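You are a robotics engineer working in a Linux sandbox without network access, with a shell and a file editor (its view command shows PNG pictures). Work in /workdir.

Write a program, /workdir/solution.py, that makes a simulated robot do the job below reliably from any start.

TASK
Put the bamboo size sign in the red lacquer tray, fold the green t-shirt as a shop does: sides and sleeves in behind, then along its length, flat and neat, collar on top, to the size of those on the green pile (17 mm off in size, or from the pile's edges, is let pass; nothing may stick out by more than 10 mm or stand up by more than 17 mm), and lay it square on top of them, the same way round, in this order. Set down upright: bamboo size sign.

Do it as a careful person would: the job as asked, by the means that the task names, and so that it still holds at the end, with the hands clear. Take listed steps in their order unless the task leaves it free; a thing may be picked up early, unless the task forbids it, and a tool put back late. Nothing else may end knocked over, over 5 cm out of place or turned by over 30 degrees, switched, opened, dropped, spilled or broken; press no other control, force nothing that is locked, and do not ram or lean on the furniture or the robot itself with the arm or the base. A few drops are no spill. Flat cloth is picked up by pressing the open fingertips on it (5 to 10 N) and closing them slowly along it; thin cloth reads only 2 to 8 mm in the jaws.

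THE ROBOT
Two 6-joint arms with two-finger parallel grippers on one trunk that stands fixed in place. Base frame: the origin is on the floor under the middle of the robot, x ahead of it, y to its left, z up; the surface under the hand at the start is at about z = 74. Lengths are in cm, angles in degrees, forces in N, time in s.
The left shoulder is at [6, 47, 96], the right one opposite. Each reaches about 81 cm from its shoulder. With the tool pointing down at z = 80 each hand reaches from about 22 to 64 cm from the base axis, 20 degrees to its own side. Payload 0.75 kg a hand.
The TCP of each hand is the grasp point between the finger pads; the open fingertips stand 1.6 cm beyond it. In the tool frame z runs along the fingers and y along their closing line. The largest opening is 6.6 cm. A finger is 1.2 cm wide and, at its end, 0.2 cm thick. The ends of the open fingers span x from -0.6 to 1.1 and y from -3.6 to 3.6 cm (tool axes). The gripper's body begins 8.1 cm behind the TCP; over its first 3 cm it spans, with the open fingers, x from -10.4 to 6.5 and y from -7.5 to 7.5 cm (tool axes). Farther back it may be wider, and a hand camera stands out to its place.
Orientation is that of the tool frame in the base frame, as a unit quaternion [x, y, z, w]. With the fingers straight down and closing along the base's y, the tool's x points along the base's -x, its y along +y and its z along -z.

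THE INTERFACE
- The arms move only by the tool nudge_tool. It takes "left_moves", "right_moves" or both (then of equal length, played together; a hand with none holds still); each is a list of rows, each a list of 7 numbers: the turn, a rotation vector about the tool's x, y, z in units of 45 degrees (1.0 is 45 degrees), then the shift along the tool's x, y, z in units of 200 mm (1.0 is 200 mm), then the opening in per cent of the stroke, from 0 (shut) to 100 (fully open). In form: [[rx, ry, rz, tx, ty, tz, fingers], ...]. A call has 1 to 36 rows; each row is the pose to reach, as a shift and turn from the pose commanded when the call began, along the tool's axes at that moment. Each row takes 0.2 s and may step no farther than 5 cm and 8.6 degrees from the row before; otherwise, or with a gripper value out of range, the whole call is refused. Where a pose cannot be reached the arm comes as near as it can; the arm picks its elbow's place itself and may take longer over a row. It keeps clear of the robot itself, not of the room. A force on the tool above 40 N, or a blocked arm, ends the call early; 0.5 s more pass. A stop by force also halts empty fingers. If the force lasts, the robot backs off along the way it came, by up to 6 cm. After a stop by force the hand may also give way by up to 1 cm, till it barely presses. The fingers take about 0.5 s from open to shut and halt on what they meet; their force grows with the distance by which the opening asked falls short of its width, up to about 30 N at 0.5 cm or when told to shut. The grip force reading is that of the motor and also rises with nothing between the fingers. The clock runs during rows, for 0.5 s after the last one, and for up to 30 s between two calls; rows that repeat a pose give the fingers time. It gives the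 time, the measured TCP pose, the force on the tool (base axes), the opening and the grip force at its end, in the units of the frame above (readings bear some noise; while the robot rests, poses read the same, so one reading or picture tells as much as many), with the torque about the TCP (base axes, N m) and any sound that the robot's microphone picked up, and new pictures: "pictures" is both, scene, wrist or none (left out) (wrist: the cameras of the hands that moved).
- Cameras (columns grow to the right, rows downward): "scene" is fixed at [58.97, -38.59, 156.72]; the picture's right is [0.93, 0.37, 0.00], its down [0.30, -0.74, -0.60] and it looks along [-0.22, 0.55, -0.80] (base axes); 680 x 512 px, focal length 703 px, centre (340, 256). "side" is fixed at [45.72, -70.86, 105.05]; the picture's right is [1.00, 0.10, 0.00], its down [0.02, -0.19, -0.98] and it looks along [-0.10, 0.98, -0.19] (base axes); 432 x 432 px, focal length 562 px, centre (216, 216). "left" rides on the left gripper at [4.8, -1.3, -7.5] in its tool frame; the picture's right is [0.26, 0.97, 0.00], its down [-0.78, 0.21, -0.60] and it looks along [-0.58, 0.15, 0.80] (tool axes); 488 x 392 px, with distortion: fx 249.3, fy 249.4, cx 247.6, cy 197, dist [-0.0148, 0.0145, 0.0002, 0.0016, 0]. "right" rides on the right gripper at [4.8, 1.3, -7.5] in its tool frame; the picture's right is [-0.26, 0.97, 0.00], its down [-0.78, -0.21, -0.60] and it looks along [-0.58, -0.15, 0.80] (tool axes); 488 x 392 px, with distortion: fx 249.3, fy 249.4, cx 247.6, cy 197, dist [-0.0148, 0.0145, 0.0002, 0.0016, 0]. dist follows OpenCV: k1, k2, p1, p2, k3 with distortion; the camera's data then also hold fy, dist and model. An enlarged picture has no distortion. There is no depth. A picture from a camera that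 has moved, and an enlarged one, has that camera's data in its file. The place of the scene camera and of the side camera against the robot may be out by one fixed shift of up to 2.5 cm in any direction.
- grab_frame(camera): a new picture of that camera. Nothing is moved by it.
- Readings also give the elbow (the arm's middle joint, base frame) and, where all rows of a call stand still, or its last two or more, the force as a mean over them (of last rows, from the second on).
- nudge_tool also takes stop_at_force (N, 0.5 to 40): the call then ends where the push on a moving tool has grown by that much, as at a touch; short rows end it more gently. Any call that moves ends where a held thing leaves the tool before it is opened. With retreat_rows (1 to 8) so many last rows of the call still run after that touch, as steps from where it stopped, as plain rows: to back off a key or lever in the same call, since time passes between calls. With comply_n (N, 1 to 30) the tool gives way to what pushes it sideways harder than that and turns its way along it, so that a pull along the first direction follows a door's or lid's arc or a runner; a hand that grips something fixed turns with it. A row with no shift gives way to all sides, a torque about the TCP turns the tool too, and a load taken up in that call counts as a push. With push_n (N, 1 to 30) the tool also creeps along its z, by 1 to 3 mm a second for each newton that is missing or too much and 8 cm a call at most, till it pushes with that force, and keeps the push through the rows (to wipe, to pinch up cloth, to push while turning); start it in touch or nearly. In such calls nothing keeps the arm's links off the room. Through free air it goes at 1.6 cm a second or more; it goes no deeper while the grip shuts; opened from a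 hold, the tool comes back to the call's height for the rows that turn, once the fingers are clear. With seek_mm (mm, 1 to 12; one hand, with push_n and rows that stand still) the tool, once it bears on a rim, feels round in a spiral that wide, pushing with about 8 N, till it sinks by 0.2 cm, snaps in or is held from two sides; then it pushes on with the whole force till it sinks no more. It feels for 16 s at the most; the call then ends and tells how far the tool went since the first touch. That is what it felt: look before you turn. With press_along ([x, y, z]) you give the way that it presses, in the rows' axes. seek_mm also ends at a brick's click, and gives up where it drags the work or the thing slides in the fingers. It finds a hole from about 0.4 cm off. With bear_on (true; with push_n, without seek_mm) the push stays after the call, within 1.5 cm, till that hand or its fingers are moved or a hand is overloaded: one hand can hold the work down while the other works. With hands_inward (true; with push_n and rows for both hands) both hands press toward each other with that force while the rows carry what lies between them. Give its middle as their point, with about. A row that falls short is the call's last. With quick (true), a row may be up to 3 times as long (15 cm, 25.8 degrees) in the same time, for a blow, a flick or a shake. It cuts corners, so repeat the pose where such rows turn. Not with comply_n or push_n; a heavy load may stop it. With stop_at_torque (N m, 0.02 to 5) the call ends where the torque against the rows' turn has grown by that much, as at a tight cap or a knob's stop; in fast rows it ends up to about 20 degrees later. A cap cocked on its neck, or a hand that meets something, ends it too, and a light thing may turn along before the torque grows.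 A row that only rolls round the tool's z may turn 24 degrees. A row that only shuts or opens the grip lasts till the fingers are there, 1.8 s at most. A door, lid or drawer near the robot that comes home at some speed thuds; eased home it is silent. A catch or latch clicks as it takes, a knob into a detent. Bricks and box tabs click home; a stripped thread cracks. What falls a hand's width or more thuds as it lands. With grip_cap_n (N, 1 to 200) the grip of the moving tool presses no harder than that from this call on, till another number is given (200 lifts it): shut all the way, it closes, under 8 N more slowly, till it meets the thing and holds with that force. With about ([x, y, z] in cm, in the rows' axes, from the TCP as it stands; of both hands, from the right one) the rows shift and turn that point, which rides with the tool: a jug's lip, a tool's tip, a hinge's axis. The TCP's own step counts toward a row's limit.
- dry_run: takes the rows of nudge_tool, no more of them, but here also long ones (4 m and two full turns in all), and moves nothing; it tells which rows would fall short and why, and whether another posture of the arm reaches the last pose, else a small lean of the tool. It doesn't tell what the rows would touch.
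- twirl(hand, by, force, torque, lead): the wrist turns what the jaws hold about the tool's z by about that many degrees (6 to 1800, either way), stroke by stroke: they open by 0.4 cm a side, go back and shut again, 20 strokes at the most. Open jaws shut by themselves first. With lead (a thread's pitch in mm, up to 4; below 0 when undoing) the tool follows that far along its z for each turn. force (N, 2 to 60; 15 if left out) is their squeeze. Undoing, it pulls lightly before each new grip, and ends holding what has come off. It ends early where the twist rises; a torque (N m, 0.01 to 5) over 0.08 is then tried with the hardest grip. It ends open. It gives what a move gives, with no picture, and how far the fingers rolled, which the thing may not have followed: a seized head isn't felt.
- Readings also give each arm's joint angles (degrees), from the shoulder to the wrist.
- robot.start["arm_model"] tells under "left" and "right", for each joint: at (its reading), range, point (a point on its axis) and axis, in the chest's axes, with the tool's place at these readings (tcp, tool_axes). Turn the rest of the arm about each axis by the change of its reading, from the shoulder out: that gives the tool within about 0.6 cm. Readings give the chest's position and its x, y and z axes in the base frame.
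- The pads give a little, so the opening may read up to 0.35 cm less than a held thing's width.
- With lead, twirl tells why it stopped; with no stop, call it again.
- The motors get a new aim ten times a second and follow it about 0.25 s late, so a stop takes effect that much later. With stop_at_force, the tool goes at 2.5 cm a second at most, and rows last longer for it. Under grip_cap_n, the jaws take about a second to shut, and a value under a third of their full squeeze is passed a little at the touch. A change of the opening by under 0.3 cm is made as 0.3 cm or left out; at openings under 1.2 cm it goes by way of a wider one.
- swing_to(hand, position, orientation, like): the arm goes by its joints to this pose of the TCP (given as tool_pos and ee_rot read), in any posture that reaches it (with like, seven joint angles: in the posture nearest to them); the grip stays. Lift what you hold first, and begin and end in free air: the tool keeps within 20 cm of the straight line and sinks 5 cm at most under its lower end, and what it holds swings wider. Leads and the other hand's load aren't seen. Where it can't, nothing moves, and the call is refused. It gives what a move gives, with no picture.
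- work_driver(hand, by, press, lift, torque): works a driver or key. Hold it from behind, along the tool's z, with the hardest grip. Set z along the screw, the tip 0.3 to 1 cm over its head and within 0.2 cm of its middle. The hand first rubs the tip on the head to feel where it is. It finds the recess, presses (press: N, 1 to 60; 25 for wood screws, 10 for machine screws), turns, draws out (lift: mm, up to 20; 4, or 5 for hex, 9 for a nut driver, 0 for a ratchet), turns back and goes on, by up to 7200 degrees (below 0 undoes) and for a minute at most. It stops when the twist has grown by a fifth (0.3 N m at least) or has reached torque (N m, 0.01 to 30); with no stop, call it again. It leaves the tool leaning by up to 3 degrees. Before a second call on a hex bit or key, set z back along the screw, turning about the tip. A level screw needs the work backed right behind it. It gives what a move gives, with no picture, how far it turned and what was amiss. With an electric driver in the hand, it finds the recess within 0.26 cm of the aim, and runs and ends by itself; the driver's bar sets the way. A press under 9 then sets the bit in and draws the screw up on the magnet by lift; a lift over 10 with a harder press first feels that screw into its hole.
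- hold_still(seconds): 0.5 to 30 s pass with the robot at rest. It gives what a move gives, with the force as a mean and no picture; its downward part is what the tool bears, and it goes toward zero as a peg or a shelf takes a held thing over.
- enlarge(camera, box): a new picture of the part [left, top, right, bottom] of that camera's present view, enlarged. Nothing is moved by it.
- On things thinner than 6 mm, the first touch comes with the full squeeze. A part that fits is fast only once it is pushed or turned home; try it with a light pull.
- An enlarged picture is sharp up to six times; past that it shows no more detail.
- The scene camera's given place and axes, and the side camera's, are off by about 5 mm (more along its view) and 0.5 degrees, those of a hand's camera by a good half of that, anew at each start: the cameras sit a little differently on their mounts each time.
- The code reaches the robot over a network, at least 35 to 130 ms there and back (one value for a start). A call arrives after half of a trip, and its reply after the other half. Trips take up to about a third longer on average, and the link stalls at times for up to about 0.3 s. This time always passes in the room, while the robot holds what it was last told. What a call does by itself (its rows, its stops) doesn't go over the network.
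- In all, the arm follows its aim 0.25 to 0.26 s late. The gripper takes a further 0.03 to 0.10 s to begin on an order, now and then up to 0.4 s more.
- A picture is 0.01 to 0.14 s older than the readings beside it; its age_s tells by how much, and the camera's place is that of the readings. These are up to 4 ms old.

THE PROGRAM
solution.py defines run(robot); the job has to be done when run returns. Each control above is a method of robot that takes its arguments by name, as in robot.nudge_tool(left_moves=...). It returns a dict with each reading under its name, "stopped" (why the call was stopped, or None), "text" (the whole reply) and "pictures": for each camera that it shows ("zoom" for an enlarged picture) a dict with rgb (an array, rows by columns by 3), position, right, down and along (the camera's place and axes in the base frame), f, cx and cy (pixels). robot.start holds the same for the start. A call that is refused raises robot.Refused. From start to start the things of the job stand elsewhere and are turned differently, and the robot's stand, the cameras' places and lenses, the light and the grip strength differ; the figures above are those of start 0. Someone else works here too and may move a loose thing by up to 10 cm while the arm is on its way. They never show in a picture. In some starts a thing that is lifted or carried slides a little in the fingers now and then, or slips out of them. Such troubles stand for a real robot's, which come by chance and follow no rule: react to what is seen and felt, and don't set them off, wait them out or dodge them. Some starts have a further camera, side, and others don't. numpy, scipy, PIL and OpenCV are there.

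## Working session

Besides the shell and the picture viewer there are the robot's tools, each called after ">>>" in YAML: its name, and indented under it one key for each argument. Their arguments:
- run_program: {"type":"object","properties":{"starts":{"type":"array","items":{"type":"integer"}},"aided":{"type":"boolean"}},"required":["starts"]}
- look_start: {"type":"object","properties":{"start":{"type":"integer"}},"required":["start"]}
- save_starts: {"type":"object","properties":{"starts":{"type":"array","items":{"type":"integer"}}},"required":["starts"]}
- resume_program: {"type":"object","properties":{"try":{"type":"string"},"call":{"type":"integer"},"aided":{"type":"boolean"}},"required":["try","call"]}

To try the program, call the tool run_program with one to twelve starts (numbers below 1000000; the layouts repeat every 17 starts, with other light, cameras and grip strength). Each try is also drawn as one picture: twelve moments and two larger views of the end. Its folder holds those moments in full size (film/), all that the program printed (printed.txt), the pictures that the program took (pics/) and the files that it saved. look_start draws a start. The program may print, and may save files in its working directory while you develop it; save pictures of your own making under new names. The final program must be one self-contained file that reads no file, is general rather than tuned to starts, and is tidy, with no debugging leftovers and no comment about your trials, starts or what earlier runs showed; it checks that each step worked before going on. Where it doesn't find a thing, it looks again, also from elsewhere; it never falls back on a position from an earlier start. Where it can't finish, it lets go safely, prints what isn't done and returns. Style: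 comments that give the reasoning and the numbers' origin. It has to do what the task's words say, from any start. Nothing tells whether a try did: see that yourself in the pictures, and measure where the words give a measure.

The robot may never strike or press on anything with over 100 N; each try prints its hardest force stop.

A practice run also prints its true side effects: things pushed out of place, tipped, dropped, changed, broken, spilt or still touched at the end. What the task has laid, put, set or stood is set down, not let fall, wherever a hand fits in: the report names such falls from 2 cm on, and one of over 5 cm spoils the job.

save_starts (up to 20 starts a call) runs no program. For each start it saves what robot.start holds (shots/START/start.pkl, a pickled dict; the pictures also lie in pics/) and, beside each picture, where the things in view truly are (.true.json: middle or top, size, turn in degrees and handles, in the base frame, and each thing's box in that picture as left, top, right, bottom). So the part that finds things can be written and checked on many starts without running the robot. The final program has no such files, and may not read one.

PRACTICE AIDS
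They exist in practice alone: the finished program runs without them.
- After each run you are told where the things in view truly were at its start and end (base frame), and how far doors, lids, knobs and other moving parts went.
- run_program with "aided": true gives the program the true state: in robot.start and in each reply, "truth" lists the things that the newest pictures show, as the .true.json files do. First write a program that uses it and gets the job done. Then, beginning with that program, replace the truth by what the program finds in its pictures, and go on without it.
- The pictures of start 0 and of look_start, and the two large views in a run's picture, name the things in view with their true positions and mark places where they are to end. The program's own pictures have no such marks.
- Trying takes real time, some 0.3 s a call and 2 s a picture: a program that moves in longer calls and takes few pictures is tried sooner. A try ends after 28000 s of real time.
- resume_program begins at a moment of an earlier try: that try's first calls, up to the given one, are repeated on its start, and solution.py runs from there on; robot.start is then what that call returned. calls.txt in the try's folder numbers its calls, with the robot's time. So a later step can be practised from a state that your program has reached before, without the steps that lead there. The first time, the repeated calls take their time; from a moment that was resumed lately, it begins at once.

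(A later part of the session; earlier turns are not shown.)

```bash
cd /workdir && sed -n 278,474p p3_job.py
```

```text
    def hover(self, grips, opening, outline, height=2.5):
        """Bring the hands over their grips (tip, turn), and fit their cameras to the cloth's outline.
        Returns for each hand what has to be added to a true place to get its reading."""
        arms = self.arms
        grips = {hand: arms.within_reach(hand, *grip) for hand, grip in grips.items()}
        arms.travel({hand: [(tip + (height + 7) * UP, turn, opening)] for hand, (tip, turn) in grips.items()})
        arms.move({hand: [(tip + height * UP, turn)] for hand, (tip, turn) in grips.items()}, hold=1)
        expect(all(apart(arms.tip(hand), grips[hand][0]) < 3 for hand in grips), "the t-shirt is out of reach")
        return {hand: -self.hand_error(hand, [outline, *self.pile]) for hand in grips}

    def press(self, tips, force):
        """From a hover, go over the places `tips` (as read) and press down."""
        arms = self.arms
        # The last 1.2 cm are crept along the fingers, which may lean.
        fingers = {hand: arms.aim[hand][1][:, 2] for hand in tips}
        steps = {hand: at(tip - arms.tip(hand) + 1.2 * fingers[hand] / fingers[hand][2], -1.8) for hand, tip in tips.items()}
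        arms.shift(steps, rows=2, hold=3 + force, push_n=force)

    def shut(self, ways, force, rows):
        self.arms.move(ways, rows=rows, push_n=force)
        self.arms.move({hand: [(None, None, 0)] for hand in ways})  # gives the jaws time

    def pinch(self, grips, outline):
        """Pinch up a ridge of the flat shirt. Its front and back together read 0.27 to 0.42 cm
        in the jaws, the front alone 0.2."""
        arms = self.arms
        offsets, empty = self.hover(grips, 3.6, outline), HANDS
        # Each further try is wider and harder, and on fresh cloth a little along the ridge.
        for opening, force, aside in ((3.6, 7, 0), (4.0, 8, -1.3), (4.4, 9, 1), (4.4, 10, -2.4)):
            if aside:
                arms.shift(dict.fromkeys(empty, -2.3 * UP))
                arms.move({hand: [(None, None, opening)] for hand in empty})
                arms.shift(dict.fromkeys(empty, 3.8 * UP))
            self.press({hand: grips[hand][0] + offsets[hand] + aside * grips[hand][1][:, 0] for hand in empty}, force)
            self.shut({hand: [(arms.aim[hand][0] - 0.1 * UP, None, 0)] for hand in empty}, force, rows=5)
            # The table's friction can halt the jaws early, so they are read once they are off it.
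            arms.shift(dict.fromkeys(empty, 2.5 * UP), hold=2)
            empty = [hand for hand in HANDS if arms.width(hand) <= 0.25]
            if not empty:
                break
        self.check_grip(HANDS, 0.25 if self.tries < 2 else 0.12, 1.5)

    def clamp(self, edges, outline, depth, step, most, thickness=LAYER, force=4):
        """Take edges (point, outward bearing, hand's turn) flat between the pads.

        One fingertip presses on the cloth `depth` inside the edge and stays there. The other
        slides in along the table and turns the edge up; the hand leans, by `most` degrees at most,
        to keep that one lower by `step`. Unlike a pinched ridge, this leaves no doubled cloth."""
        arms = self.arms
        opening = min(depth + 2.2, STROKE)

        def pose(hand, share):
            point, out, turn = edges[hand]
            half = opening * (1 - share) / 2
            angle = min(np.arctan2(step, 2 * half), np.radians(most))
            tip = at(point + (half * np.cos(angle) - depth) * heading(out), TABLE + half * np.sin(angle))
            return arms.within_reach(hand, tip, lean(np.degrees(angle), out + 180) @ turn)

        grips = {hand: pose(hand, 0) for hand in edges}
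        offsets = self.hover(grips, opening, outline, height=2.3 + thickness / 2)
        self.press({hand: grips[hand][0] + offsets[hand] for hand in edges}, force)
        ways = {hand: [] for hand in edges}
        for hand, way in ways.items():
            # The arm trails its aim by half a centimetre.
            start = arms.aim[hand][0] - grips[hand][0] - 0.5 * heading(edges[hand][1])
            for share in np.arange(1, 7) / 6:
                tip, turn = pose(hand, share)
                way.append((start + tip, turn, opening * (1 - share)))
        self.shut(ways, force, rows=1)
        snap(*edges)
        return offsets

    def clamp_far_end(self, outline, turns, half, depth, **options):
        """Clamp the end at which the shirt's frame lies, squarely and `half` to each side. Returns the
        hands' offsets, and how far to one side of their places the grips have come to be."""
        frame, ahead = self.shirt, wrap(self.shirt.yaw - 180)
        offsets = self.clamp({hand: (frame.point(0, -side * half), ahead, about(UP, ahead) @ turns[hand])
                              for hand, side in SIDES.items()}, outline, depth, **options)
        grips = {hand: frame.local(self.arms.tip(hand) - offsets[hand]) for hand in HANDS}
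        note('grips', *grips.values())
        return offsets, vec(0, -(grips["left"][1] + grips["right"][1]) / 2, 0)

    def slide(self, touches, yaws, centre, stages, thickness):
        """Turn and shift the cloth on the table with the shut fingertips pressed on it.

        `stages` lists the turn so far and where `centre` then is; the hands end at `yaws`."""
        arms, whole = self.arms, stages[-1][0]
        self.hover({hand: (touches[hand] + thickness * UP, down(yaws[hand] - whole)) for hand in HANDS},
                   0, self.cloth(0.3, 0.8 * thickness), height=2)
        self.press(touches, 3)
        between = (touches["left"] + touches["right"]) / 2
        ways = {}
        for hand, touch in touches.items():
            # The hands aim 0.8 cm farther apart each, or their lag would push up a wrinkle.
            arm = touch - centre + 0.8 * heading(bearing(touch - between))
            ways[hand] = [(at(place + about(UP, angle) @ arm, arms.aim[hand][0][2]), down(yaws[hand] - whole + angle))
                          for angle, place in stages]
        arms.reach(ways, rows=2, push_n=3)
        arms.shift(dict.fromkeys(HANDS, 6 * UP), speed=20)
        self.look()

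    # ------------------------------------------------------------ folding

    def find_shirt(self):
        self.find("t-shirt", self.shirt, range(-40, 121, 5), HANDS, step=1)
        seen = adjust(self.seen_by(HANDS), [self.shirt], self.pile)[0]
        note('shirt', seen, self.shirt.pose)
        expect(seen > 0.4, "the t-shirt doesn't lie flat")

    def shirt_part(self, wanted):
        """Fit one part of the flat outline alone: a wrinkle elsewhere then doesn't matter."""
        part = self.shirt.part(wanted)
        lay_along(part, self.cloth(0.25, 0.25))
        seen = adjust(self.seen_by(HANDS), [part], self.pile, CLOSE, drift=(2, 2, 5))[0]
        note('part', part.pose, seen)
        expect(seen > 0.4, "the t-shirt doesn't lie flat")
        return part

    def turn_shirt(self):
        """Slide the flat shirt round till its collar points left."""
        self.find_shirt()
        shirt, middle = self.shirt, self.middle
        self.arms.wall = middle + 25.7  # unlike the sign, cloth doesn't mind a hand that leans more
        centre = shirt.point(NECK / 2 + 0.6)
        # The left hand takes the shoulder, or as near to it as it reaches with a small lean.
        along = next((a for a in range(36, 16, -1) if apart(shirt.point(a, 16), SHOULDER["left"]) < 71.5), 16)
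        touches = {"left": shirt.point(along, min(16, middle - 26)), "right": shirt.point(8, -10)}
        # The shirt first moves right, so that its sleeve passes the pile.
        aside = min(centre[1], -11.5)
        stages = [((90 - shirt.yaw) * s, vec(np.interp(s, (0, 0.25, 0.6, 1), (centre[0], middle, middle - 1, middle)),
                                             np.interp(s, (0, 0.13, 0.5, 1), (centre[1], aside, aside, -8)), TABLE))
                  for s in np.arange(1, 13) / 12]
        self.slide(touches, {"left": 20, "right": 110}, centre, stages, LAYER)
        self.find_shirt()
        expect(abs(shirt.yaw - 90) < 12 and apart(shirt.point(NECK / 2), stages[-1][1]) < 6,
               "the t-shirt hasn't followed the hands", Missed)

    def fold_first_side(self):
        """Lift the shirt by the near fold line and lay it on its face, away from the robot."""
        arms = self.arms
        if self.tries:
            self.find_shirt()
        top = self.shirt_part(lambda along, across: (along > 29) & (across > -8))
        hem = self.shirt_part(lambda along, across: (along < 9) & (across > -17))
        # The folded edge comes to lie 1.25 and 0.6 cm inside the pinches: the bend takes this much.
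        points = {"left": top.point(39, STRIP_WIDTH / 2 + 1.25), "right": hem.point(3.5, HEM_WIDTH / 2 + 0.6)}
        turns = {"left": down(top.yaw - 180), "right": down(hem.yaw)}
        self.pinch({hand: (points[hand] + LAYER * UP, turns[hand]) for hand in HANDS}, self.cloth(0.25, 0.25))
        # The hands aim 2.3 cm wider than they hold, which the soft arms turn into a light pull.
        ys = {"left": 11, "right": 11 - 2.3 - apart(arms.tip("left"), arms.tip("right"))}

        def pose(hand, x, height, angle=0):
            return vec(x, ys[hand], TABLE + height), lean(angle, 0) @ down(-90 * SIDES[hand])

        # The cloth hangs 36 cm. The way down keeps it taut, so that it is drawn flat as it lands.
        self.carry({hand: [(at(arms.aim[hand][0], TABLE + 4), down(-90 * SIDES[hand])), pose(hand, points[hand][0], 17),
                           pose(hand, 29, 32), pose(hand, 23.5, 39)] for hand in HANDS}, speed=18)
        path = ((25, 36), (31.5, 28.5), (39, 23.5), (47.5, 17, 2.5), (54.5, 9.5, 9.5), (58.5, 4, 13.5), (61, 1.5, 16))
        self.carry({hand: [pose(hand, *place) for place in path] for hand in HANDS}, speed=14)
        self.trail = {}
        arms.move({hand: [(None, None, 2.4)] for hand in HANDS})
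        snap('side')
        arms.reach({hand: [pose(hand, 63.5, 2.4, 32), pose(hand, 63, 9, 32)] for hand in HANDS}, speed=12)
        self.shirt.pose = vec(62 - STRIP_WIDTH / 2, ys["right"] - 3.2, 90)
        self.look()

    def fold_second_side(self):
        """Fold the near side over, by its cuff and its hem corner, to the pile's width."""
        sleeve = self.shirt_part(lambda along, across: across > 17)
        body = self.shirt_part(lambda along, across: (along < 23) & (across > 0))
        far = side_of(self.cloth(0.6, 1.1), body, -90, 1, 41)
        note('far', far)
        expect(all(abs(far - STRIP_WIDTH / 2) < 4.5), "the first side hasn't come to lie on its fold line")
        far[1] -= np.clip(0.7 * (far[1] - STRIP_WIDTH / 2), -0.5, 0.5)  # this much is only the sleeve's bulge
        fold = [body.point(along, across) for along, across in zip((1, 41), vec(HEM_WIDTH, STRIP_WIDTH) - far)]
        axis = bearing(fold[1] - fold[0])
        over, depth = heading(axis - 90), 2.4
        # The cuff slants, so that hand is turned by 20 degrees; the fold mirrors this.
        edges = {"left": (sleeve.point(32.3, 25.15), sleeve.yaw + 110, down(sleeve.yaw - 160)),
                 "right": (body.point(2.2, 16.55), body.yaw + 90, down(body.yaw))}
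        offsets = self.clamp(edges, self.cloth(0.3, 0.4), depth, step=0.65, most=8)
        self.check_grip(HANDS, 0.1, 1.5)
        # How each hand ends: its lean, its height (the cuff lands on six layers, the hem on two),
        # and how far it goes beyond the grip's mirror image.
        endings = {"left": (35, 2.4, -0.7), "right": (45, 1.7, 1.2)}
        ways, wipes = {}, {}
        for hand, (point, out, turn) in edges.items():
            angle, height, more = endings[hand]
            start = point - depth * heading(out)
            radius = (fold[0] - start) @ over
            twist = -2 * wrap(out - axis - 90)
            # The arc is flattened to 0.6 of its radius, so that it doesn't lift the body.
            ways[hand] = [(start + offsets[hand] + over * (radius + more / 2) * (1 - np.cos(np.pi * s))
                           + UP * (0.6 * radius * np.sin(np.pi * s) + 0.8 + (height - 0.8) * s),
                           about(UP, twist * s) @ lean(8 - (8 + angle) * s, out + 180) @ turn) for s in np.arange(1, 9) / 8]
            wipes[hand] = 3.5 * heading(out + 180 + twist) + 0.3 * UP
        self.carry({hand: way[:6] for hand, way in ways.items()}, speed=14)
```

```bash
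cd /workdir && cat p1_vis.py
```

```text
# ---------------------------------------------------------------- seeing

def mirrored(half):
    """A closed anticlockwise outline from its left half, listed from the hem to the neck."""
    return [(a, -b) for a, b in half] + half[-2::-1]


def rectangle(length, width):
    return mirrored([(-length / 2, 0), (-length / 2, width / 2), (length / 2, width / 2), (length / 2, 0)])


# Measured outlines. The shirt's is (along, across) from the middle of its hem: hem
# corner, armpit, both ends of the cuff, shoulder seam, collar.
SHIRT = mirrored([(0, 0), (0, 16.55), (26.4, 16.55), (24.8, 20.7), (33.7, 26.0), (34.85, 25.1),
                  (40.4, 15.6), (44.25, 6.5), (45.3, 5.35), (44.35, 3.2), (43.8, 0)])
# A shirt of the pile, from its middle, with its collar ahead; it is 22.9 x 18.9 x 2.1 overall.
FOLDED = [(-11.05, 0), (-10.6, -8.2), (-7.7, -9.0), (-1.4, -9.2), (8.6, -8.9), (9.6, -5.7), (10.8, -5.0),
          (9.7, -2.7), (9.3, 0), (9.7, 2.7), (10.9, 5.1), (9.9, 5.9), (8.6, 8.8), (5.5, 9.3), (-1.4, 9.25),
          (-5.9, 8.7), (-8.9, 8.55), (-10.5, 7.7), (-11.05, 0)]
FOLDED_LENGTH, FOLDED_WIDTH = 22.9, 18.9
PILE_TOP = TABLE + 4.2
SIGN_LENGTH, SIGN_THICKNESS, SIGN_HEIGHT = 9.0, 3.0, 5.5
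TRAY_LENGTH, TRAY_WIDTH, TRAY_RIM, TRAY_FLOOR = 15.6, 10.0, 1.3, 0.5


class Shape:
    """An upright prism of one colour: outline points with outward normals, heights, a pose."""

    def __init__(self, colour, points, normals, levels, pose=(0, 0, 0)):
        self.colour, self.points, self.normals, self.levels = colour, points, normals, levels
        self.pose = vec(*pose)
        self.tree = cKDTree(points)

    @classmethod
    def polygon(cls, colour, corners, levels):
        points, normals = [], []
        for p, q in zip(np.array(corners), np.array(corners[1:])):
            length = np.linalg.norm(q - p)
            steps = int(length / 0.15) + 1
            points += [p + (q - p) * (k + 0.5) / steps for k in range(steps)]
            normals += [vec(q[1] - p[1], p[0] - q[0]) / length] * steps
        return cls(colour, np.array(points), np.array(normals), levels)

    def part(self, wanted=lambda along, across: along < np.inf):
        """A copy, with only the stretch of the outline that is wanted."""
        keep = wanted(*self.points.T)
        expect(keep.any(), "a part of the t-shirt is not in sight")
        return Shape(self.colour, self.points[keep], self.normals[keep], self.levels, self.pose)

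    def fixed_to(self, pose):
        """A copy of an outline given in the base frame, which moves with the pose from now on."""
        frame = Shape(self.colour, self.points, self.normals, self.levels, pose)
        return Shape(self.colour, frame.local(self.points), self.normals @ frame.axes(), self.levels, pose)

    @property
    def yaw(self):
        return self.pose[2]

    def point(self, along=0.0, across=0.0, z=TABLE):
        return at(self.pose, z) + along * heading(self.yaw) + across * heading(self.yaw + 90)

    def local(self, points):
        return (points[..., :2] - self.pose[:2]) @ self.axes()

    def axes(self):
        c, s, _ = heading(self.yaw)
        return np.array([[c, -s], [s, c]])

    def graze(self, origin, rays):
        """How far each ray passes outside the prism (0 on its silhouette), where, the normal
        there, and how far that place lies beside the nearest stretch of the outline."""
        reach = (np.array(self.levels)[:, None] - origin[2]) / rays[:, 2]
        hits = origin + reach[..., None] * rays
        local = self.local(hits)
        distance, nearest = self.tree.query(local)
        normals = self.normals[nearest]
        outward = ((local - self.points[nearest]) * normals).sum(-1)
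        best = np.argmin(np.copysign(distance, outward), 0), np.arange(len(rays))
        beside = np.sqrt(np.maximum(distance[best] ** 2 - outward[best] ** 2, 0))
        return outward[best], hits[best], normals[best] @ self.axes().T, beside


def table_colour(picture):
    """The grey of the table and wall in this camera, which gives its colour cast and brightness."""
    rgb = picture["rgb"][::4, ::4].reshape(-1, 3).astype(np.float32)
    grey = rgb[np.ptp(rgb, axis=1) < 0.18 * rgb.max(1)]
    return np.median(grey[grey[:, 1] > 0.65 * np.percentile(grey[:, 1], 90)], 0)


def lens_of(picture):
    return np.array([[picture["f"], 0, picture["cx"] - 0.5],
                     [0, picture.get("fy", picture["f"]), picture["cy"] - 0.5], [0, 0, 1]])


def axes_of(picture):
    return np.column_stack([picture[axis] for axis in ("right", "down", "along")])


def unproject(picture, pixels):
    """Rays through pixels, in the camera's axes."""
    if not len(pixels):
        return np.zeros((0, 3))
    distortion = vec(*picture.get("dist", np.zeros(5)))
    flat = cv2.undistortPoints(np.array(pixels, float)[:, None], lens_of(picture), distortion)[:, 0]
    return np.column_stack([flat, np.ones(len(flat))])


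def mount_error(picture, side, tip, turn):
    """How far a hand camera sits off its given place, in the tool's axes, from the shut fingers.

    They show as a dark wedge with sides sloping by 0.36 and 0.65, within 30 pixels of (248, 143).
    Its apex is the fingertips' front edge, 0.85 cm along the tool's x."""
    rows, columns = np.mgrid[-12:21, -30:31]
    wedge = np.clip(np.maximum(-0.36 * side * columns, 0.65 * side * columns) - rows, -1, 1)
    left, top = 218 + 3 * side, 118
    window = picture["rgb"][top - 12:top + 71, left - 30:left + 91, 1].astype(np.float32)
    window = np.minimum(window, np.median(window[:25]))  # bright patches behind it don't count
    _, match, _, (u, v) = cv2.minMaxLoc(cv2.matchTemplate(window, wedge.astype(np.float32), cv2.TM_CCOEFF_NORMED))
    if match < 0.9:
        return np.zeros(3)
    ray = turn.T @ axes_of(picture) @ unproject(picture, [(left + u, top + v)])[0]
    origin = turn.T @ (picture["position"] - tip)
    return vec(0.85, 0, 0) - (origin - ray * origin[2] / ray[2])


class View:
    """A picture sorted into colours, with its camera.

    `error` is how far the camera truly lies from where it is read: a shift, and a turn about
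    `pivot`. It is expected within `spread` (cm, degrees) of the value first given.
    """

    def __init__(self, picture, grey, pivot, spread, error=None):
        self.picture, self.pivot = picture, pivot
        self.spread = np.repeat(spread, 3)
        self.expected = np.zeros(6) if error is None else error
        self.error = self.expected.copy()
        r, g, b = cv2.split(cv2.GaussianBlur(picture["rgb"].astype(np.float32), (0, 0), 0.9) / grey)
        # Each threshold lies about halfway between the thing and the table. Of the warm
        # colours, the lacquer has a hue of 0.06, the tea towel 0.14 and the bamboo 0.6.
        warm = (r - b) / (r + 0.06) - 0.27
        hue = (g - b) / np.maximum(r - b, 0.02)
        self.strength = {"green": (g - np.maximum(r, (r + b) / 2)) / (g + 0.06) - 0.11,
                         "red": warm, "wood": warm}
        self.masks = {"green": self.cleaned(self.strength["green"] > 0),
                      "red": self.cleaned((warm > 0) & (cv2.medianBlur(hue, 5) < 0.11)),
                      "wood": self.cleaned((warm > 0) & (hue > 0.42), convex=True)}
        # The robot is black, and hides what is behind it. Dark bands under 1 cm wide are shadows.
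        dark = (np.maximum(r, g) < 0.48) & ~self.masks["green"] & ~self.masks["red"] & ~self.masks["wood"]
        band = max(5, int(picture["f"] / (picture["position"][2] - TABLE)) | 1)
        solid = cv2.erode(dark.astype(np.uint8), np.ones((band, band)), borderValue=0)
        self.hidden = cv2.dilate(dark * cv2.dilate(solid, np.ones((band, band)), iterations=3), np.ones((9, 9))) > 0
        self.hidden[:3] = self.hidden[-3:] = self.hidden[:, :3] = self.hidden[:, -3:] = True
        self.traced = {}

    @staticmethod
    def cleaned(mask, convex=False):
        """The mask without specks and holes (the print), and if convex without notches (the label)."""
        mask = cv2.morphologyEx(mask.astype(np.uint8), cv2.MORPH_OPEN, np.ones((3, 3)))
        contours = cv2.findContours(mask, cv2.RETR_EXTERNAL, cv2.CHAIN_APPROX_NONE)[0]
        large = [cv2.convexHull(c) if convex else c for c in contours if cv2.contourArea(c) > 120]
        return cv2.drawContours(np.zeros_like(mask), large, -1, 1, -1) > 0

    def camera(self):
        """The camera's corrected place, and its axes as columns."""
        turn = cv2.Rodrigues(np.radians(self.error[3:]))[0]
        return self.pivot + self.error[:3] + turn @ (self.picture["position"] - self.pivot), turn @ axes_of(self.picture)

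    def trace(self, colour):
        """Rays through the unhidden edge of a colour, and through the pixels just outside it."""
        if colour not in self.traced:
            mask = self.masks[colour].astype(np.uint8)
            edge, outside = [np.zeros((0, 2))], [np.zeros((0, 2))]
            for contour in cv2.findContours(mask, cv2.RETR_EXTERNAL, cv2.CHAIN_APPROX_NONE)[0]:
                p = contour[:, 0]
                out = (np.roll(p, -4, 0) - np.roll(p, 4, 0))[:, ::-1] * vec(-1, 1)
                out /= np.maximum(np.linalg.norm(out, axis=1, keepdims=True), 1e-6)
                keep = ~self.hidden[p[:, 1], p[:, 0]] & (np.arange(len(p)) % 2 == 0)
                p, out = p[keep], out[keep]
                q = np.rint(p + out).astype(int)
                here, there = (self.strength[colour][s[:, 1], s[:, 0]] for s in (p, q))
                p = p + (q - p) * np.clip(here / np.maximum(here - there, 1e-3), 0, 1)[:, None]
                edge.append(p)
                outside.append(p + out)
            edge, outside = unproject(self.picture, np.vstack(edge)), unproject(self.picture, np.vstack(outside))
            falling = edge @ self.camera()[1][2] < -0.3 * np.linalg.norm(edge, axis=1)
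            self.traced[colour] = edge[falling], outside[falling]
        return self.traced[colour]

    def on_plane(self, rays, z):
        origin, axes = self.camera()
        rays = rays @ axes.T
        return origin[:2] + rays[:, :2] * ((z - origin[2]) / rays[:, 2])[:, None]

    def strays(self, shapes):
        """The share of the edges in the shapes' colour that lie over 1 cm from all their silhouettes."""
        origin, axes = self.camera()
        rays = self.trace(shapes[0].colour)[0] @ axes.T
        if not len(rays):
            return 1.0
        grazes = [shape.graze(origin, rays) for shape in shapes]
        return np.mean(np.min([np.hypot(g[0], g[3]) for g in grazes], 0) > 1)

    def evidence(self, colour, points):
        """For each point: 1 if it shows the colour, -1 if another, 0 if it isn't seen."""
        origin, axes = self.camera()
        seen = (points - origin) @ axes @ lens_of(self.picture).T
        depth = np.maximum(seen[..., 2], 1e-3)
        rows, columns = self.hidden.shape
        u = np.clip(np.rint(seen[..., 0] / depth), 0, columns - 1).astype(int)
        v = np.clip(np.rint(seen[..., 1] / depth), 0, rows - 1).astype(int)
        return np.where(self.hidden[v, u], 0, np.where(self.masks[colour][v, u], 1, -1))


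def search(views, shape, yaws, step=0.5):
    """Set the shape to the place on the table that matches it best; return the match (1 at most)."""
    x, y = np.meshgrid(np.arange(-15, 110, step), np.arange(-75, 95, step), indexing="ij")
    grid = np.stack([x, y, np.full_like(x, np.mean(shape.levels))], -1)
    votes = np.array([v.evidence(shape.colour, grid) for v in views])
    seen = (votes.sum(0) / np.maximum(np.abs(votes).sum(0), 1)).astype(np.float32)
    middle = (shape.points.min(0) + shape.points.max(0)) / 2
    border = round(2.5 / step)
    half = int(np.linalg.norm(shape.points - middle, axis=1).max() / step) + border
    best = -np.inf, None
    for yaw in yaws:
        shape.pose = vec(0, 0, yaw)
        outline = np.rint((shape.points - middle) @ shape.axes().T / step + half).astype(np.int32)
        inside = cv2.fillPoly(np.zeros((2 * half + 1,) * 2, np.float32), [outline[:, ::-1].copy()], 1)
        around = cv2.dilate(inside, np.ones((2 * border + 1,) * 2)) - inside
        match = cv2.matchTemplate(seen, (inside / inside.sum() - around / around.sum()) / 2, cv2.TM_CCORR)
        i, j = np.unravel_index(match.argmax(), match.shape)
        if match[i, j] > best[0]:
            best = match[i, j], vec(*(grid[i + half, j + half, :2] - shape.axes() @ middle), yaw)
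    shape.pose = best[1]
    return best[0]


def adjust(views, free, fixed=(), scales=(3, 1.5, 0.8, 0.4, 0.2, 0.15), drift=(10, 10, 30)):
    """Move the free shapes and the cameras till the silhouettes meet the edges in the pictures.

    Gauss-Newton steps with Cauchy weights of a shrinking scale (cm); `drift` is how far the
    shapes are expected to move. Returns the share of each shape's outline that edges confirm.
    """
    shapes = [*free, *fixed]
    first = [s.pose.copy() for s in free]
    spread = np.concatenate([v.spread for v in views] + [drift] * len(free))
    confirmed = {}
    for scale in np.repeat(scales, 3):
        offset = np.concatenate([v.error - v.expected for v in views] + [s.pose - p for s, p in zip(free, first)])
        matrix, slope = np.diag(spread ** -2.0), offset / spread ** 2
        confirmed = {s: [np.full((1, 2), 1e3)] for s in shapes}
        for i, view in enumerate(views):
            origin, axes = view.camera()
            for colour in {s.colour for s in shapes}:
                rays = view.trace(colour)[0] @ axes.T
                if not len(rays):
                    continue
                alike = [s for s in shapes if s.colour == colour]
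                grazes = [s.graze(origin, rays) for s in alike]
                owner = np.argmin([np.copysign(np.hypot(g[0], g[3]), g[0]) for g in grazes], 0)
                for k, (shape, (miss, hit, normal, beside)) in enumerate(zip(alike, grazes)):
                    use = (owner == k) & (beside < 0.4) & (np.abs(miss) < 3 * scale)
                    miss, hit, normal, ray = miss[use], hit[use], normal[use], rays[use]
                    push = np.column_stack([normal, -(normal * ray[:, :2]).sum(1) / ray[:, 2]])
                    jacobian = np.zeros((len(miss), len(spread)))
                    jacobian[:, 6 * i:6 * i + 3] = push
                    jacobian[:, 6 * i + 3:6 * i + 6] = np.radians(np.cross(hit - view.pivot, push))
                    if shape in free:
                        j = 6 * len(views) + 3 * free.index(shape)
                        arm = hit[:, :2] - shape.pose[:2]
                        jacobian[:, j:j + 2] = -normal
                        jacobian[:, j + 2] = np.radians(arm[:, 1] * normal[:, 0] - arm[:, 0] * normal[:, 1])
                    # Neighbouring edge points err together, so each counts as if 0.4 cm uncertain.
                    weight = 1 / (1 + (miss / scale) ** 2) / (0.4 ** 2 + (3 * scale) ** 2) / (push ** 2).sum(1)
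                    matrix += jacobian.T @ (jacobian * weight[:, None])
                    slope += jacobian.T @ (weight * miss)
                    confirmed[shape].append(shape.local(hit))
        step = -np.linalg.solve(matrix, slope)
        for i, view in enumerate(views):
            view.error += step[6 * i:6 * i + 6]
        for shape, change in zip(free, step[6 * len(views):].reshape(-1, 3)):
            shape.pose += change
    return [np.mean(cKDTree(np.vstack(confirmed[s])).query(s.points)[0] < 0.7) for s in shapes]


def flat_shirt():
    return Shape.polygon("green", SHIRT, [TABLE + 0.25])


def folded_shirt(top):
    return Shape.polygon("green", FOLDED, [top - 1.6, top - 0.6])


def tray_shape():
    return Shape.polygon("red", rectangle(TRAY_LENGTH, TRAY_WIDTH), [TABLE, TABLE + TRAY_RIM])


def sign_shape(foot, thickness=SIGN_THICKNESS, height=SIGN_HEIGHT):
    return Shape.polygon("wood", rectangle(SIGN_LENGTH, thickness), foot + np.linspace(0, height, 12))


def cloth_outline(views, pile, low, high):
    """The edge of the cloth as it lies, without the pile. A camera sees an edge that faces it
    at the height `low`, and one that faces away at `high`."""
    points, normals = [], []
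    for view in views:
        edge, outside = view.trace("green")
        origin, axes = view.camera()
        clear = np.ones(len(edge), bool)
        for shirt in pile:
            miss, _, _, beside = shirt.graze(origin, edge @ axes.T)
            clear &= (miss > 0) & (np.hypot(miss, beside) > 1.5)
        edge, outside = edge[clear], outside[clear]
        foot = view.on_plane(edge, low)
        normal = view.on_plane(outside, low) - foot
        # Perspective keeps tangents, not normals, so the normal is found from the tangent.
        along = edge + np.cross(UP, outside - edge)
        tangent = view.on_plane(along, low) - foot
        normal -= tangent * ((normal * tangent).sum(1) / (tangent ** 2).sum(1).clip(1e-12))[:, None]
        normal /= np.linalg.norm(normal, axis=1, keepdims=True).clip(1e-9)
        facing = ((origin[:2] - foot) * normal).sum(1) > 0
        points.append(np.where(facing[:, None], foot, view.on_plane(edge, high)))
        normals.append(normal)
    expect(sum(map(len, points)) >= 50, "the t-shirt is not in sight", Missed)
    return Shape("green", np.vstack(points), np.vstack(normals), [low, high])


def lay_along(shape, outline, reach=8, swing=28):
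    """Move the shape, by up to `reach` cm and `swing` degrees, to where it best follows the outline."""
    tree = cKDTree(np.hstack([outline.points, 2 * outline.normals]))
    shifts = np.mgrid[-reach:reach + 1, -reach:reach + 1].reshape(2, -1).T
    middle = shape.points.mean(0)
    places, first = shape.point(*middle)[:2] + shifts, shape.yaw
    best = np.inf, None
    for twist in range(-swing, swing + 1, 4):
        shape.pose[2] = first + twist
        points = places[:, None] + (shape.points[::7] - middle) @ shape.axes().T
        normals = np.broadcast_to(2 * shape.normals[::7] @ shape.axes().T, points.shape)
        misses = tree.query(np.concatenate([points, normals], -1), distance_upper_bound=1.5)[0].clip(0, 1.5)
        # Of equal fits, the nearest is taken.
        costs = misses.mean(1) + 0.005 * np.hypot(*shifts.T) + 0.001 * abs(twist)
        if costs.min() < best[0]:
            best = costs.min(), vec(*(places[costs.argmin()] - shape.axes() @ middle), shape.yaw)
    shape.pose = best[1]


def side_of(outline, frame, facing, start, end):
    """The straight side of an outline whose normal is `facing` degrees from the frame's axis, as
    its distance from the frame's origin at both ends of the stretch from `start` to `end`.

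    The stretch is counted along the frame's axis for a long side, and across it for an end."""
    out = heading(frame.yaw + facing)[:2]
    position = frame.local(outline.points)[:, 0 if facing % 180 else 1]
    use = (outline.normals @ out > 0.75) & (position > start) & (position < end)
    expect(use.sum() >= 5, "an edge of the t-shirt is not where it should be")
    share = (position[use] - start) / (end - start) - 0.5
    distance = (outline.points[use] - frame.pose[:2]) @ out
    level, rise = np.median(distance), 0.0
    for scale in (1.5, 1, 0.6, 0.4, 0.4):
        weight = 1 / (1 + ((distance - level - rise * share) / scale) ** 2)
        basis = np.column_stack([np.ones_like(share), share])
        level, rise = np.linalg.solve(basis.T @ (basis * weight[:, None]) + np.diag([0, 0.05]),
                                      basis.T @ (weight * distance))
    return vec(level - rise / 2, level + rise / 2)
```

```bash
cd /workdir && cat dev.py; cat t57.py; cat t56.py; cat ends.py; cat endu.py; cat fin.py
```

```text
# ================= development wrapper (not part of the final program)
import os, pickle, time, traceback
_f = open('log.txt', 'w') if 'runs' in os.getcwd() else None
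def _log(*a): print(*a, file=_f, flush=True)
def note(*a): _log('  #', *[np.round(np.array(x, float), 2).tolist() if not isinstance(x, str) else x for x in a])
def startno(): return int(os.getcwd().split('start')[-1].split('_')[0])
class _Proxy:
    def __init__(s, r): s.r = r; s.start = r.start; s.Refused = r.Refused; s.L = [('start', {}, r.start)]; s.job = None
    def __getattr__(s, name):
        def call(**kw):
            rep = getattr(s.r, name)(**kw)
            who = [f.name for f in traceback.extract_stack()[:-1] if f.name not in ('send', '<genexpr>', 'move', '<dictcomp>', '<listcomp>', 'run', '<module>', '_run_code', '_run_module_as_main')][-3:]
            s.L.append(('.'.join(who), kw, rep))
            if name != 'grab_frame':
                o = f"[{len(s.L)-1}] {'.'.join(who)} t={rep.get('time')}" + (f" STOP={rep['stopped']}" if rep.get('stopped') else '')
                for h in HANDS:
                    if h + '_moves' in kw or kw.get('hand') == h:
                        R = Rotation.from_quat(rep[h + '_ee_rot']).as_matrix()
                        o += f" | {h[0]} {(rep[h+'_tool_pos']+1.6*R[:,2]).round(1).tolist()} F={np.round(rep[h+'_force']).astype(int).tolist()} w={rep[h+'_width']} g={rep[h+'_gripper_force']:.0f}"
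                x = [l for l in rep['text'].split('\n') if l and not l.startswith(('stops so far', 'left_', 'right_', 'chest', 'time', 'left joints', 'right joints', 'picture'))]
                _log(o + (f'\n   TEXT {x}' if x else ''))
            return rep
        return call
_px = None
P = {}
def snap(*cams):
    for c in cams:
        if c in _px.start['pictures']: _px.grab_frame(camera=c)
def stage(job, name):
    _px.job = job
    _log(f'== {name} (after call {len(_px.L)-1}) cpu={time.process_time():.1f}')
    _px.S.append((name, len(_px.L) - 1, dict(grey=dict(job.grey), errors=dict(job.errors), middle=job.middle, poses=[s.pose.copy() for s in (job.shirt, job.tray, job.sign, *job.pile)])))
    if name == STOP_AT: raise Failed('stop here')
_run = run
def run(robot):
    global _px
    _px = _Proxy(robot); _px.S = []
    P.update(VARIANTS.get(startno(), {})); _log(P)
    try: _run(_px)
    except Exception: _log(traceback.format_exc())
    finally:
        if _f: pickle.dump((_px.L, _px.S), open('log.pkl', 'wb'))
from rl import *
import re,itertools
np.set_printoptions(suppress=True,linewidth=250,precision=1)
R=[]
for run in map(int,sys.argv[1].split(',')):
  for i in starts(run):
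    L,S,P=load(run,i); K={s[0]:s[1] for s in S}; txt=open(f'runs/{run:03}_start{i}/log.txt').read()
    if 'check_pile' not in K: continue
    N=lambda n,txt=txt:[[np.array(eval(x)) for x in re.findall(r'\[.*?\]',l)] for l in txt.split('\n') if l.startswith('  # '+n)]
    def T(k,n='green t-shirt'): return [t for p in P if p['k']<=k for t in p['truth'] or [] if t['name']==n and (n[0]=='g' or t['centre'][2]>76)][-1]
    k1=K.get('square_up',K['check_pile']); sec=re.search(r'== fold_second_side(.*?)\n== ',txt,re.S)[1]
    fr=lambda p:Shape('green',np.zeros((1,2)),0,[0],at(p['centre'],p['yaw']+90)); F=lambda p:Shape('green',np.zeros((1,2)),0,[0],p)
    p0=fr(T(k1,'folded green t-shirt')); st=N('strip'); s0=F(st[0][0]); t=T(K['turn_strip']); tb=T(K['fold_second_side'])
    c=p0.local(np.array(T(k1)['corners'])); FL,NL,NR,FR=c[np.argsort(np.arctan2(*(c-c.mean(0)).T[::-1])%(2*np.pi))]
    sl,bd=[F(p[0]) for p in N('part',sec)]; he=N('hand error',sec)[0][0]; far=N('far')[-1][0]
    nk=s0.local(vec(*t['neck'])); cu=s0.local(np.array(t['own_corners']))-[nk[0],0]; mv=nk-s0.local(vec(*tb['neck']))
    kg=[k for k in range(K['fold_second_side'],K['turn_strip']) if 'clamp.shut' in L[k][0]][-1]; g=sl.local(tip(L[kg][2],'left')+at(he,0))
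    kg=[k for k in range(K['fold_second_side'],K['turn_strip']) if 'carry' in L[k][0]][-1]; e=bd.local(tip(L[kg][2],'left')+at(he,0))
    R.append([i,*far,st[0][1][1],st[-1][1][1],FL[1]-FR[1],nk[1],*cu[2],*cu[3],*mv,*g,e[0],e[1]+far[1],*(bd.local(sl.point(32.3,25.15))-(32.3,25.15)),sl.yaw-bd.yaw,he[0],he[1],he[5]])
R=np.array(R); names='start far0 far1 ws ws2 fw nky c1a c1b c2a c2b mva mvb ga gb ea eb sa sb syaw hx hy hyaw'.split(); print(' '+' '.join(n.rjust(5) for n in names)); print(R[np.argsort(R[:,3]+R[:,4])]); print('',R.std(0)+np.r_[100,np.zeros(len(names)-1)])
def reg(Y,x):
    X=np.c_[R[:,[names.index(k) for k in x]],np.ones(len(R))]; c=np.linalg.lstsq(X,Y,rcond=None)[0]; return (Y-X@c).std().round(2).item(),x,c.round(2).tolist()
for Y,ks in (((R[:,3]+R[:,4])/2,names[1:3]+names[6:]),(R[:,5],names[1:5]+names[6:])):
    print(Y.std())
    for n in (1,2,3): print(*sorted(reg(Y,x) for x in itertools.combinations(ks,n))[:3],sep='\n')
from rl import *
import re
np.set_printoptions(suppress=True,linewidth=250,precision=1)
R=[]
for run in map(int,sys.argv[1].split(',')):
  for i in starts(run):
    L,S,P=load(run,i); K={s[0]:s[1] for s in S}; txt=open(f'runs/{run:03}_start{i}/log.txt').read()
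    if 'check_pile' not in K: continue
    N=lambda n:[[np.array(eval(x)) for x in re.findall(r'\[.*?\]',l)] for l in txt.split('\n') if l.startswith('  # '+n)]
    def T(k,n='green t-shirt'): return [t for p in P if p['k']<=k for t in p['truth'] or [] if t['name']==n and (n[0]=='g' or t['centre'][2]>76)][-1]
    k1=K.get('square_up',K['check_pile'])
    if not R: print(T(k1))
    key=[k for k in T(k1) if 'own' in k][0]
    fr=lambda p:Shape('green',np.zeros((1,2)),0,[0],at(p['centre'],p['yaw']+90)); F=lambda p:Shape('green',np.zeros((1,2)),0,[0],p)
    p0=fr(T(k1,'folded green t-shirt')); ks=[k for k in range(K['lay_on_pile'],k1) if 'carry' in L[k][0]]
    o=lambda k:np.array(T(k)[key])
    st=N('strip'); pk=N('packet')[-1]
    c=p0.local(np.array(T(k1)['corners'])); FL,NL,NR,FR=c[np.argsort(np.arctan2(*(c-c.mean(0)).T[::-1])%(2*np.pi))]
    R.append([i,*N('far')[-1][0],*st[0][1],*st[-1][1],*(pk[1]+pk[2]),*-F(st[0][0]).local(o(K['turn_strip']))[:2,1],*-F(st[-1][0]).local(o(K['fold_in_half']))[:2,1],*-F(pk[0]).local(o(K['lay_on_pile']))[:2,1],*p0.local(o(ks[2]+2))[:2,1],*p0.local(o(k1))[:,1],FL[1]-FR[1],NL[1]-NR[1]])
R=np.array(R); names='start far0 far1 wh ws wh2 ws2 pk0 pk1 sL sR tL tR kL kR hL hR fL fR cuL cuR fw nw'.split(); print(' '+' '.join(n.rjust(5) for n in names)); print(R); print('',R.mean(0)); print('',R.std(0)+np.r_[100,np.zeros(22)])
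"""python3 ends.py RUN cols 'who:cam:index,...' [starts] : views rectified in the true pile frame, with its outline"""
from rl import *
run=int(sys.argv[1]); ims=[]; s=float(os.environ.get('S',15)); Z=float(os.environ.get('Z',79.5))
for i in list(map(int,sys.argv[4:])) or starts(run):
    L,S,P=load(run,i); st=S[1][2]
    for spec in sys.argv[3].split(','):
        w,c,n=spec.split(':'); Q=[p for p in P if w in p['who'] and p['c']==c]
        if not Q: continue
        p=Q[int(n)]; pl=[t for q in P if q['k']<=p['k']+3 for t in q['truth'] or [] if t['name']=='folded green t-shirt' and t['centre'][2]>76][-1]
        v=mkview(p,st,'look' in w or c=='scene'); o,ax=v.camera(); cam={**v.picture,'position':o,'right':ax[:,0],'down':ax[:,1],'along':ax[:,2]}
        A,B=np.meshgrid(np.arange(15,-15,-1/s),np.arange(13,-13,-1/s),indexing='ij'); y=pl['yaw']+90
        uv=(project(cam,at(pl['centre'],Z)+A[...,None]*heading(y)+B[...,None]*heading(y+90))-.5).astype(np.float32)
        im=cv2.remap(cam['rgb'],uv[...,0],uv[...,1],cv2.INTER_CUBIC); g=np.median(im[100:-100,100:-100,1]); im=np.clip((im-.45*g)*170/(.55*g),0,255).astype(np.uint8)
        cv2.rectangle(im,(int((13-9.45)*s),int((15-11.45)*s)),(int((13+9.45)*s),int((15+11.45)*s)),(255,0,0),1)
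        ims.append(label(im,f'{i} {c}'))
grid(ims,int(sys.argv[2]))
"""python3 endu.py RUN cols cams [starts] : last views rectified in the true pile frame (unaided runs; truth from endtruth.py)"""
from rl import *
from endtruth import E
run=int(sys.argv[1]); ims=[]; s=float(os.environ.get('S',14)); Z=float(os.environ.get('Z',79.5))
for i in list(map(int,sys.argv[4:])) or starts(run):
    L,S,P=load(run,i); st=S[1][2]; pl=Shape('green',np.zeros((1,2)),0,[0],vec(*E[i][0])+(0,0,90))
    print(i,'neck',pl.local(vec(*E[i][1])).round(1),'hem',*pl.local(np.array(E[i][2])).round(1),'mid',pl.local(vec(*E[i][3])).round(1))
    for c in sys.argv[3].split(','):
        p=[p for p in P if 'look' in p['who'] and p['c']==c][-1]
        v=mkview(p,st,True); o,ax=v.camera(); cam={**v.picture,'position':o,'right':ax[:,0],'down':ax[:,1],'along':ax[:,2]}
        A,B=np.meshgrid(np.arange(15,-15,-1/s),np.arange(13,-13,-1/s),indexing='ij'); y=pl.yaw
        uv=(project(cam,at(pl.pose,Z)+A[...,None]*heading(y)+B[...,None]*heading(y+90))-.5).astype(np.float32)
        im=cv2.remap(cam['rgb'],uv[...,0],uv[...,1],cv2.INTER_CUBIC); g=np.median(im[100:-100,100:-100,1]); im=np.clip((im-.3*g)*170/(.7*g),0,255).astype(np.uint8)
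        cv2.rectangle(im,(int((13-9.45)*s),int((15-11.45)*s)),(int((13+9.45)*s),int((15+11.45)*s)),(255,0,0),1)
        ims.append(label(im,f'{i} {c}'))
grid(ims,int(sys.argv[2]))
"""python3 fin.py RUN : final shirt against the pile's frame (truth)"""
from rl import *
import re
run=int(sys.argv[1])
for i in starts(run):
    L,S,P=load(run,i)
    def last(n,top=None,k=1e9):
        Q=[t for p in P if p['k']<=k for t in p['truth'] or [] if t['name']==n and (top is None or t['centre'][2]>76)]; return Q[-1]
    K={s[0]:s[1] for s in S}
    if 'check_pile' not in K: continue
    k=K['check_pile'] if len(sys.argv)>2 else 1e9
    t=last('green t-shirt',None,k); p=last('folded green t-shirt',1,k)
    y=p['yaw']+90; A=np.array([heading(y)[:2],heading(y+90)[:2]]).T; f=lambda q:(np.array(q)[...,:2]-p['centre'][:2])@A
    c=f(t['corners']); c=c[np.argsort(np.arctan2(*(c-c.mean(0)).T[::-1])%(2*np.pi))]  # far-left, near-left, near-right, far-right
    ax=(c[0]+c[3]-c[1]-c[2])/2
    txt=open(f'runs/{run:03}_start{i}/log.txt').read()
    w=re.findall(r'lay_on_pile.check_grip.*?w=([\d.]+).*?w=([\d.]+)',txt); w2=re.findall(r'fold_in_half.carry.*?w=([\d.]+).*?w=([\d.]+)',txt)[:1]
    print(f"{i} FL{c[0].round(1)} FR{c[3].round(1)} NL{c[1].round(1)} NR{c[2].round(1)} neck{f(t['neck']).round(1)} ctr{f(t['centre']).round(1)} yaw {bearing(ax):.0f} top {t['top_z']-78.2:.1f} grip {' '.join(map('/'.join,w))} hem {' '.join(map('/'.join,w2))}")
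```

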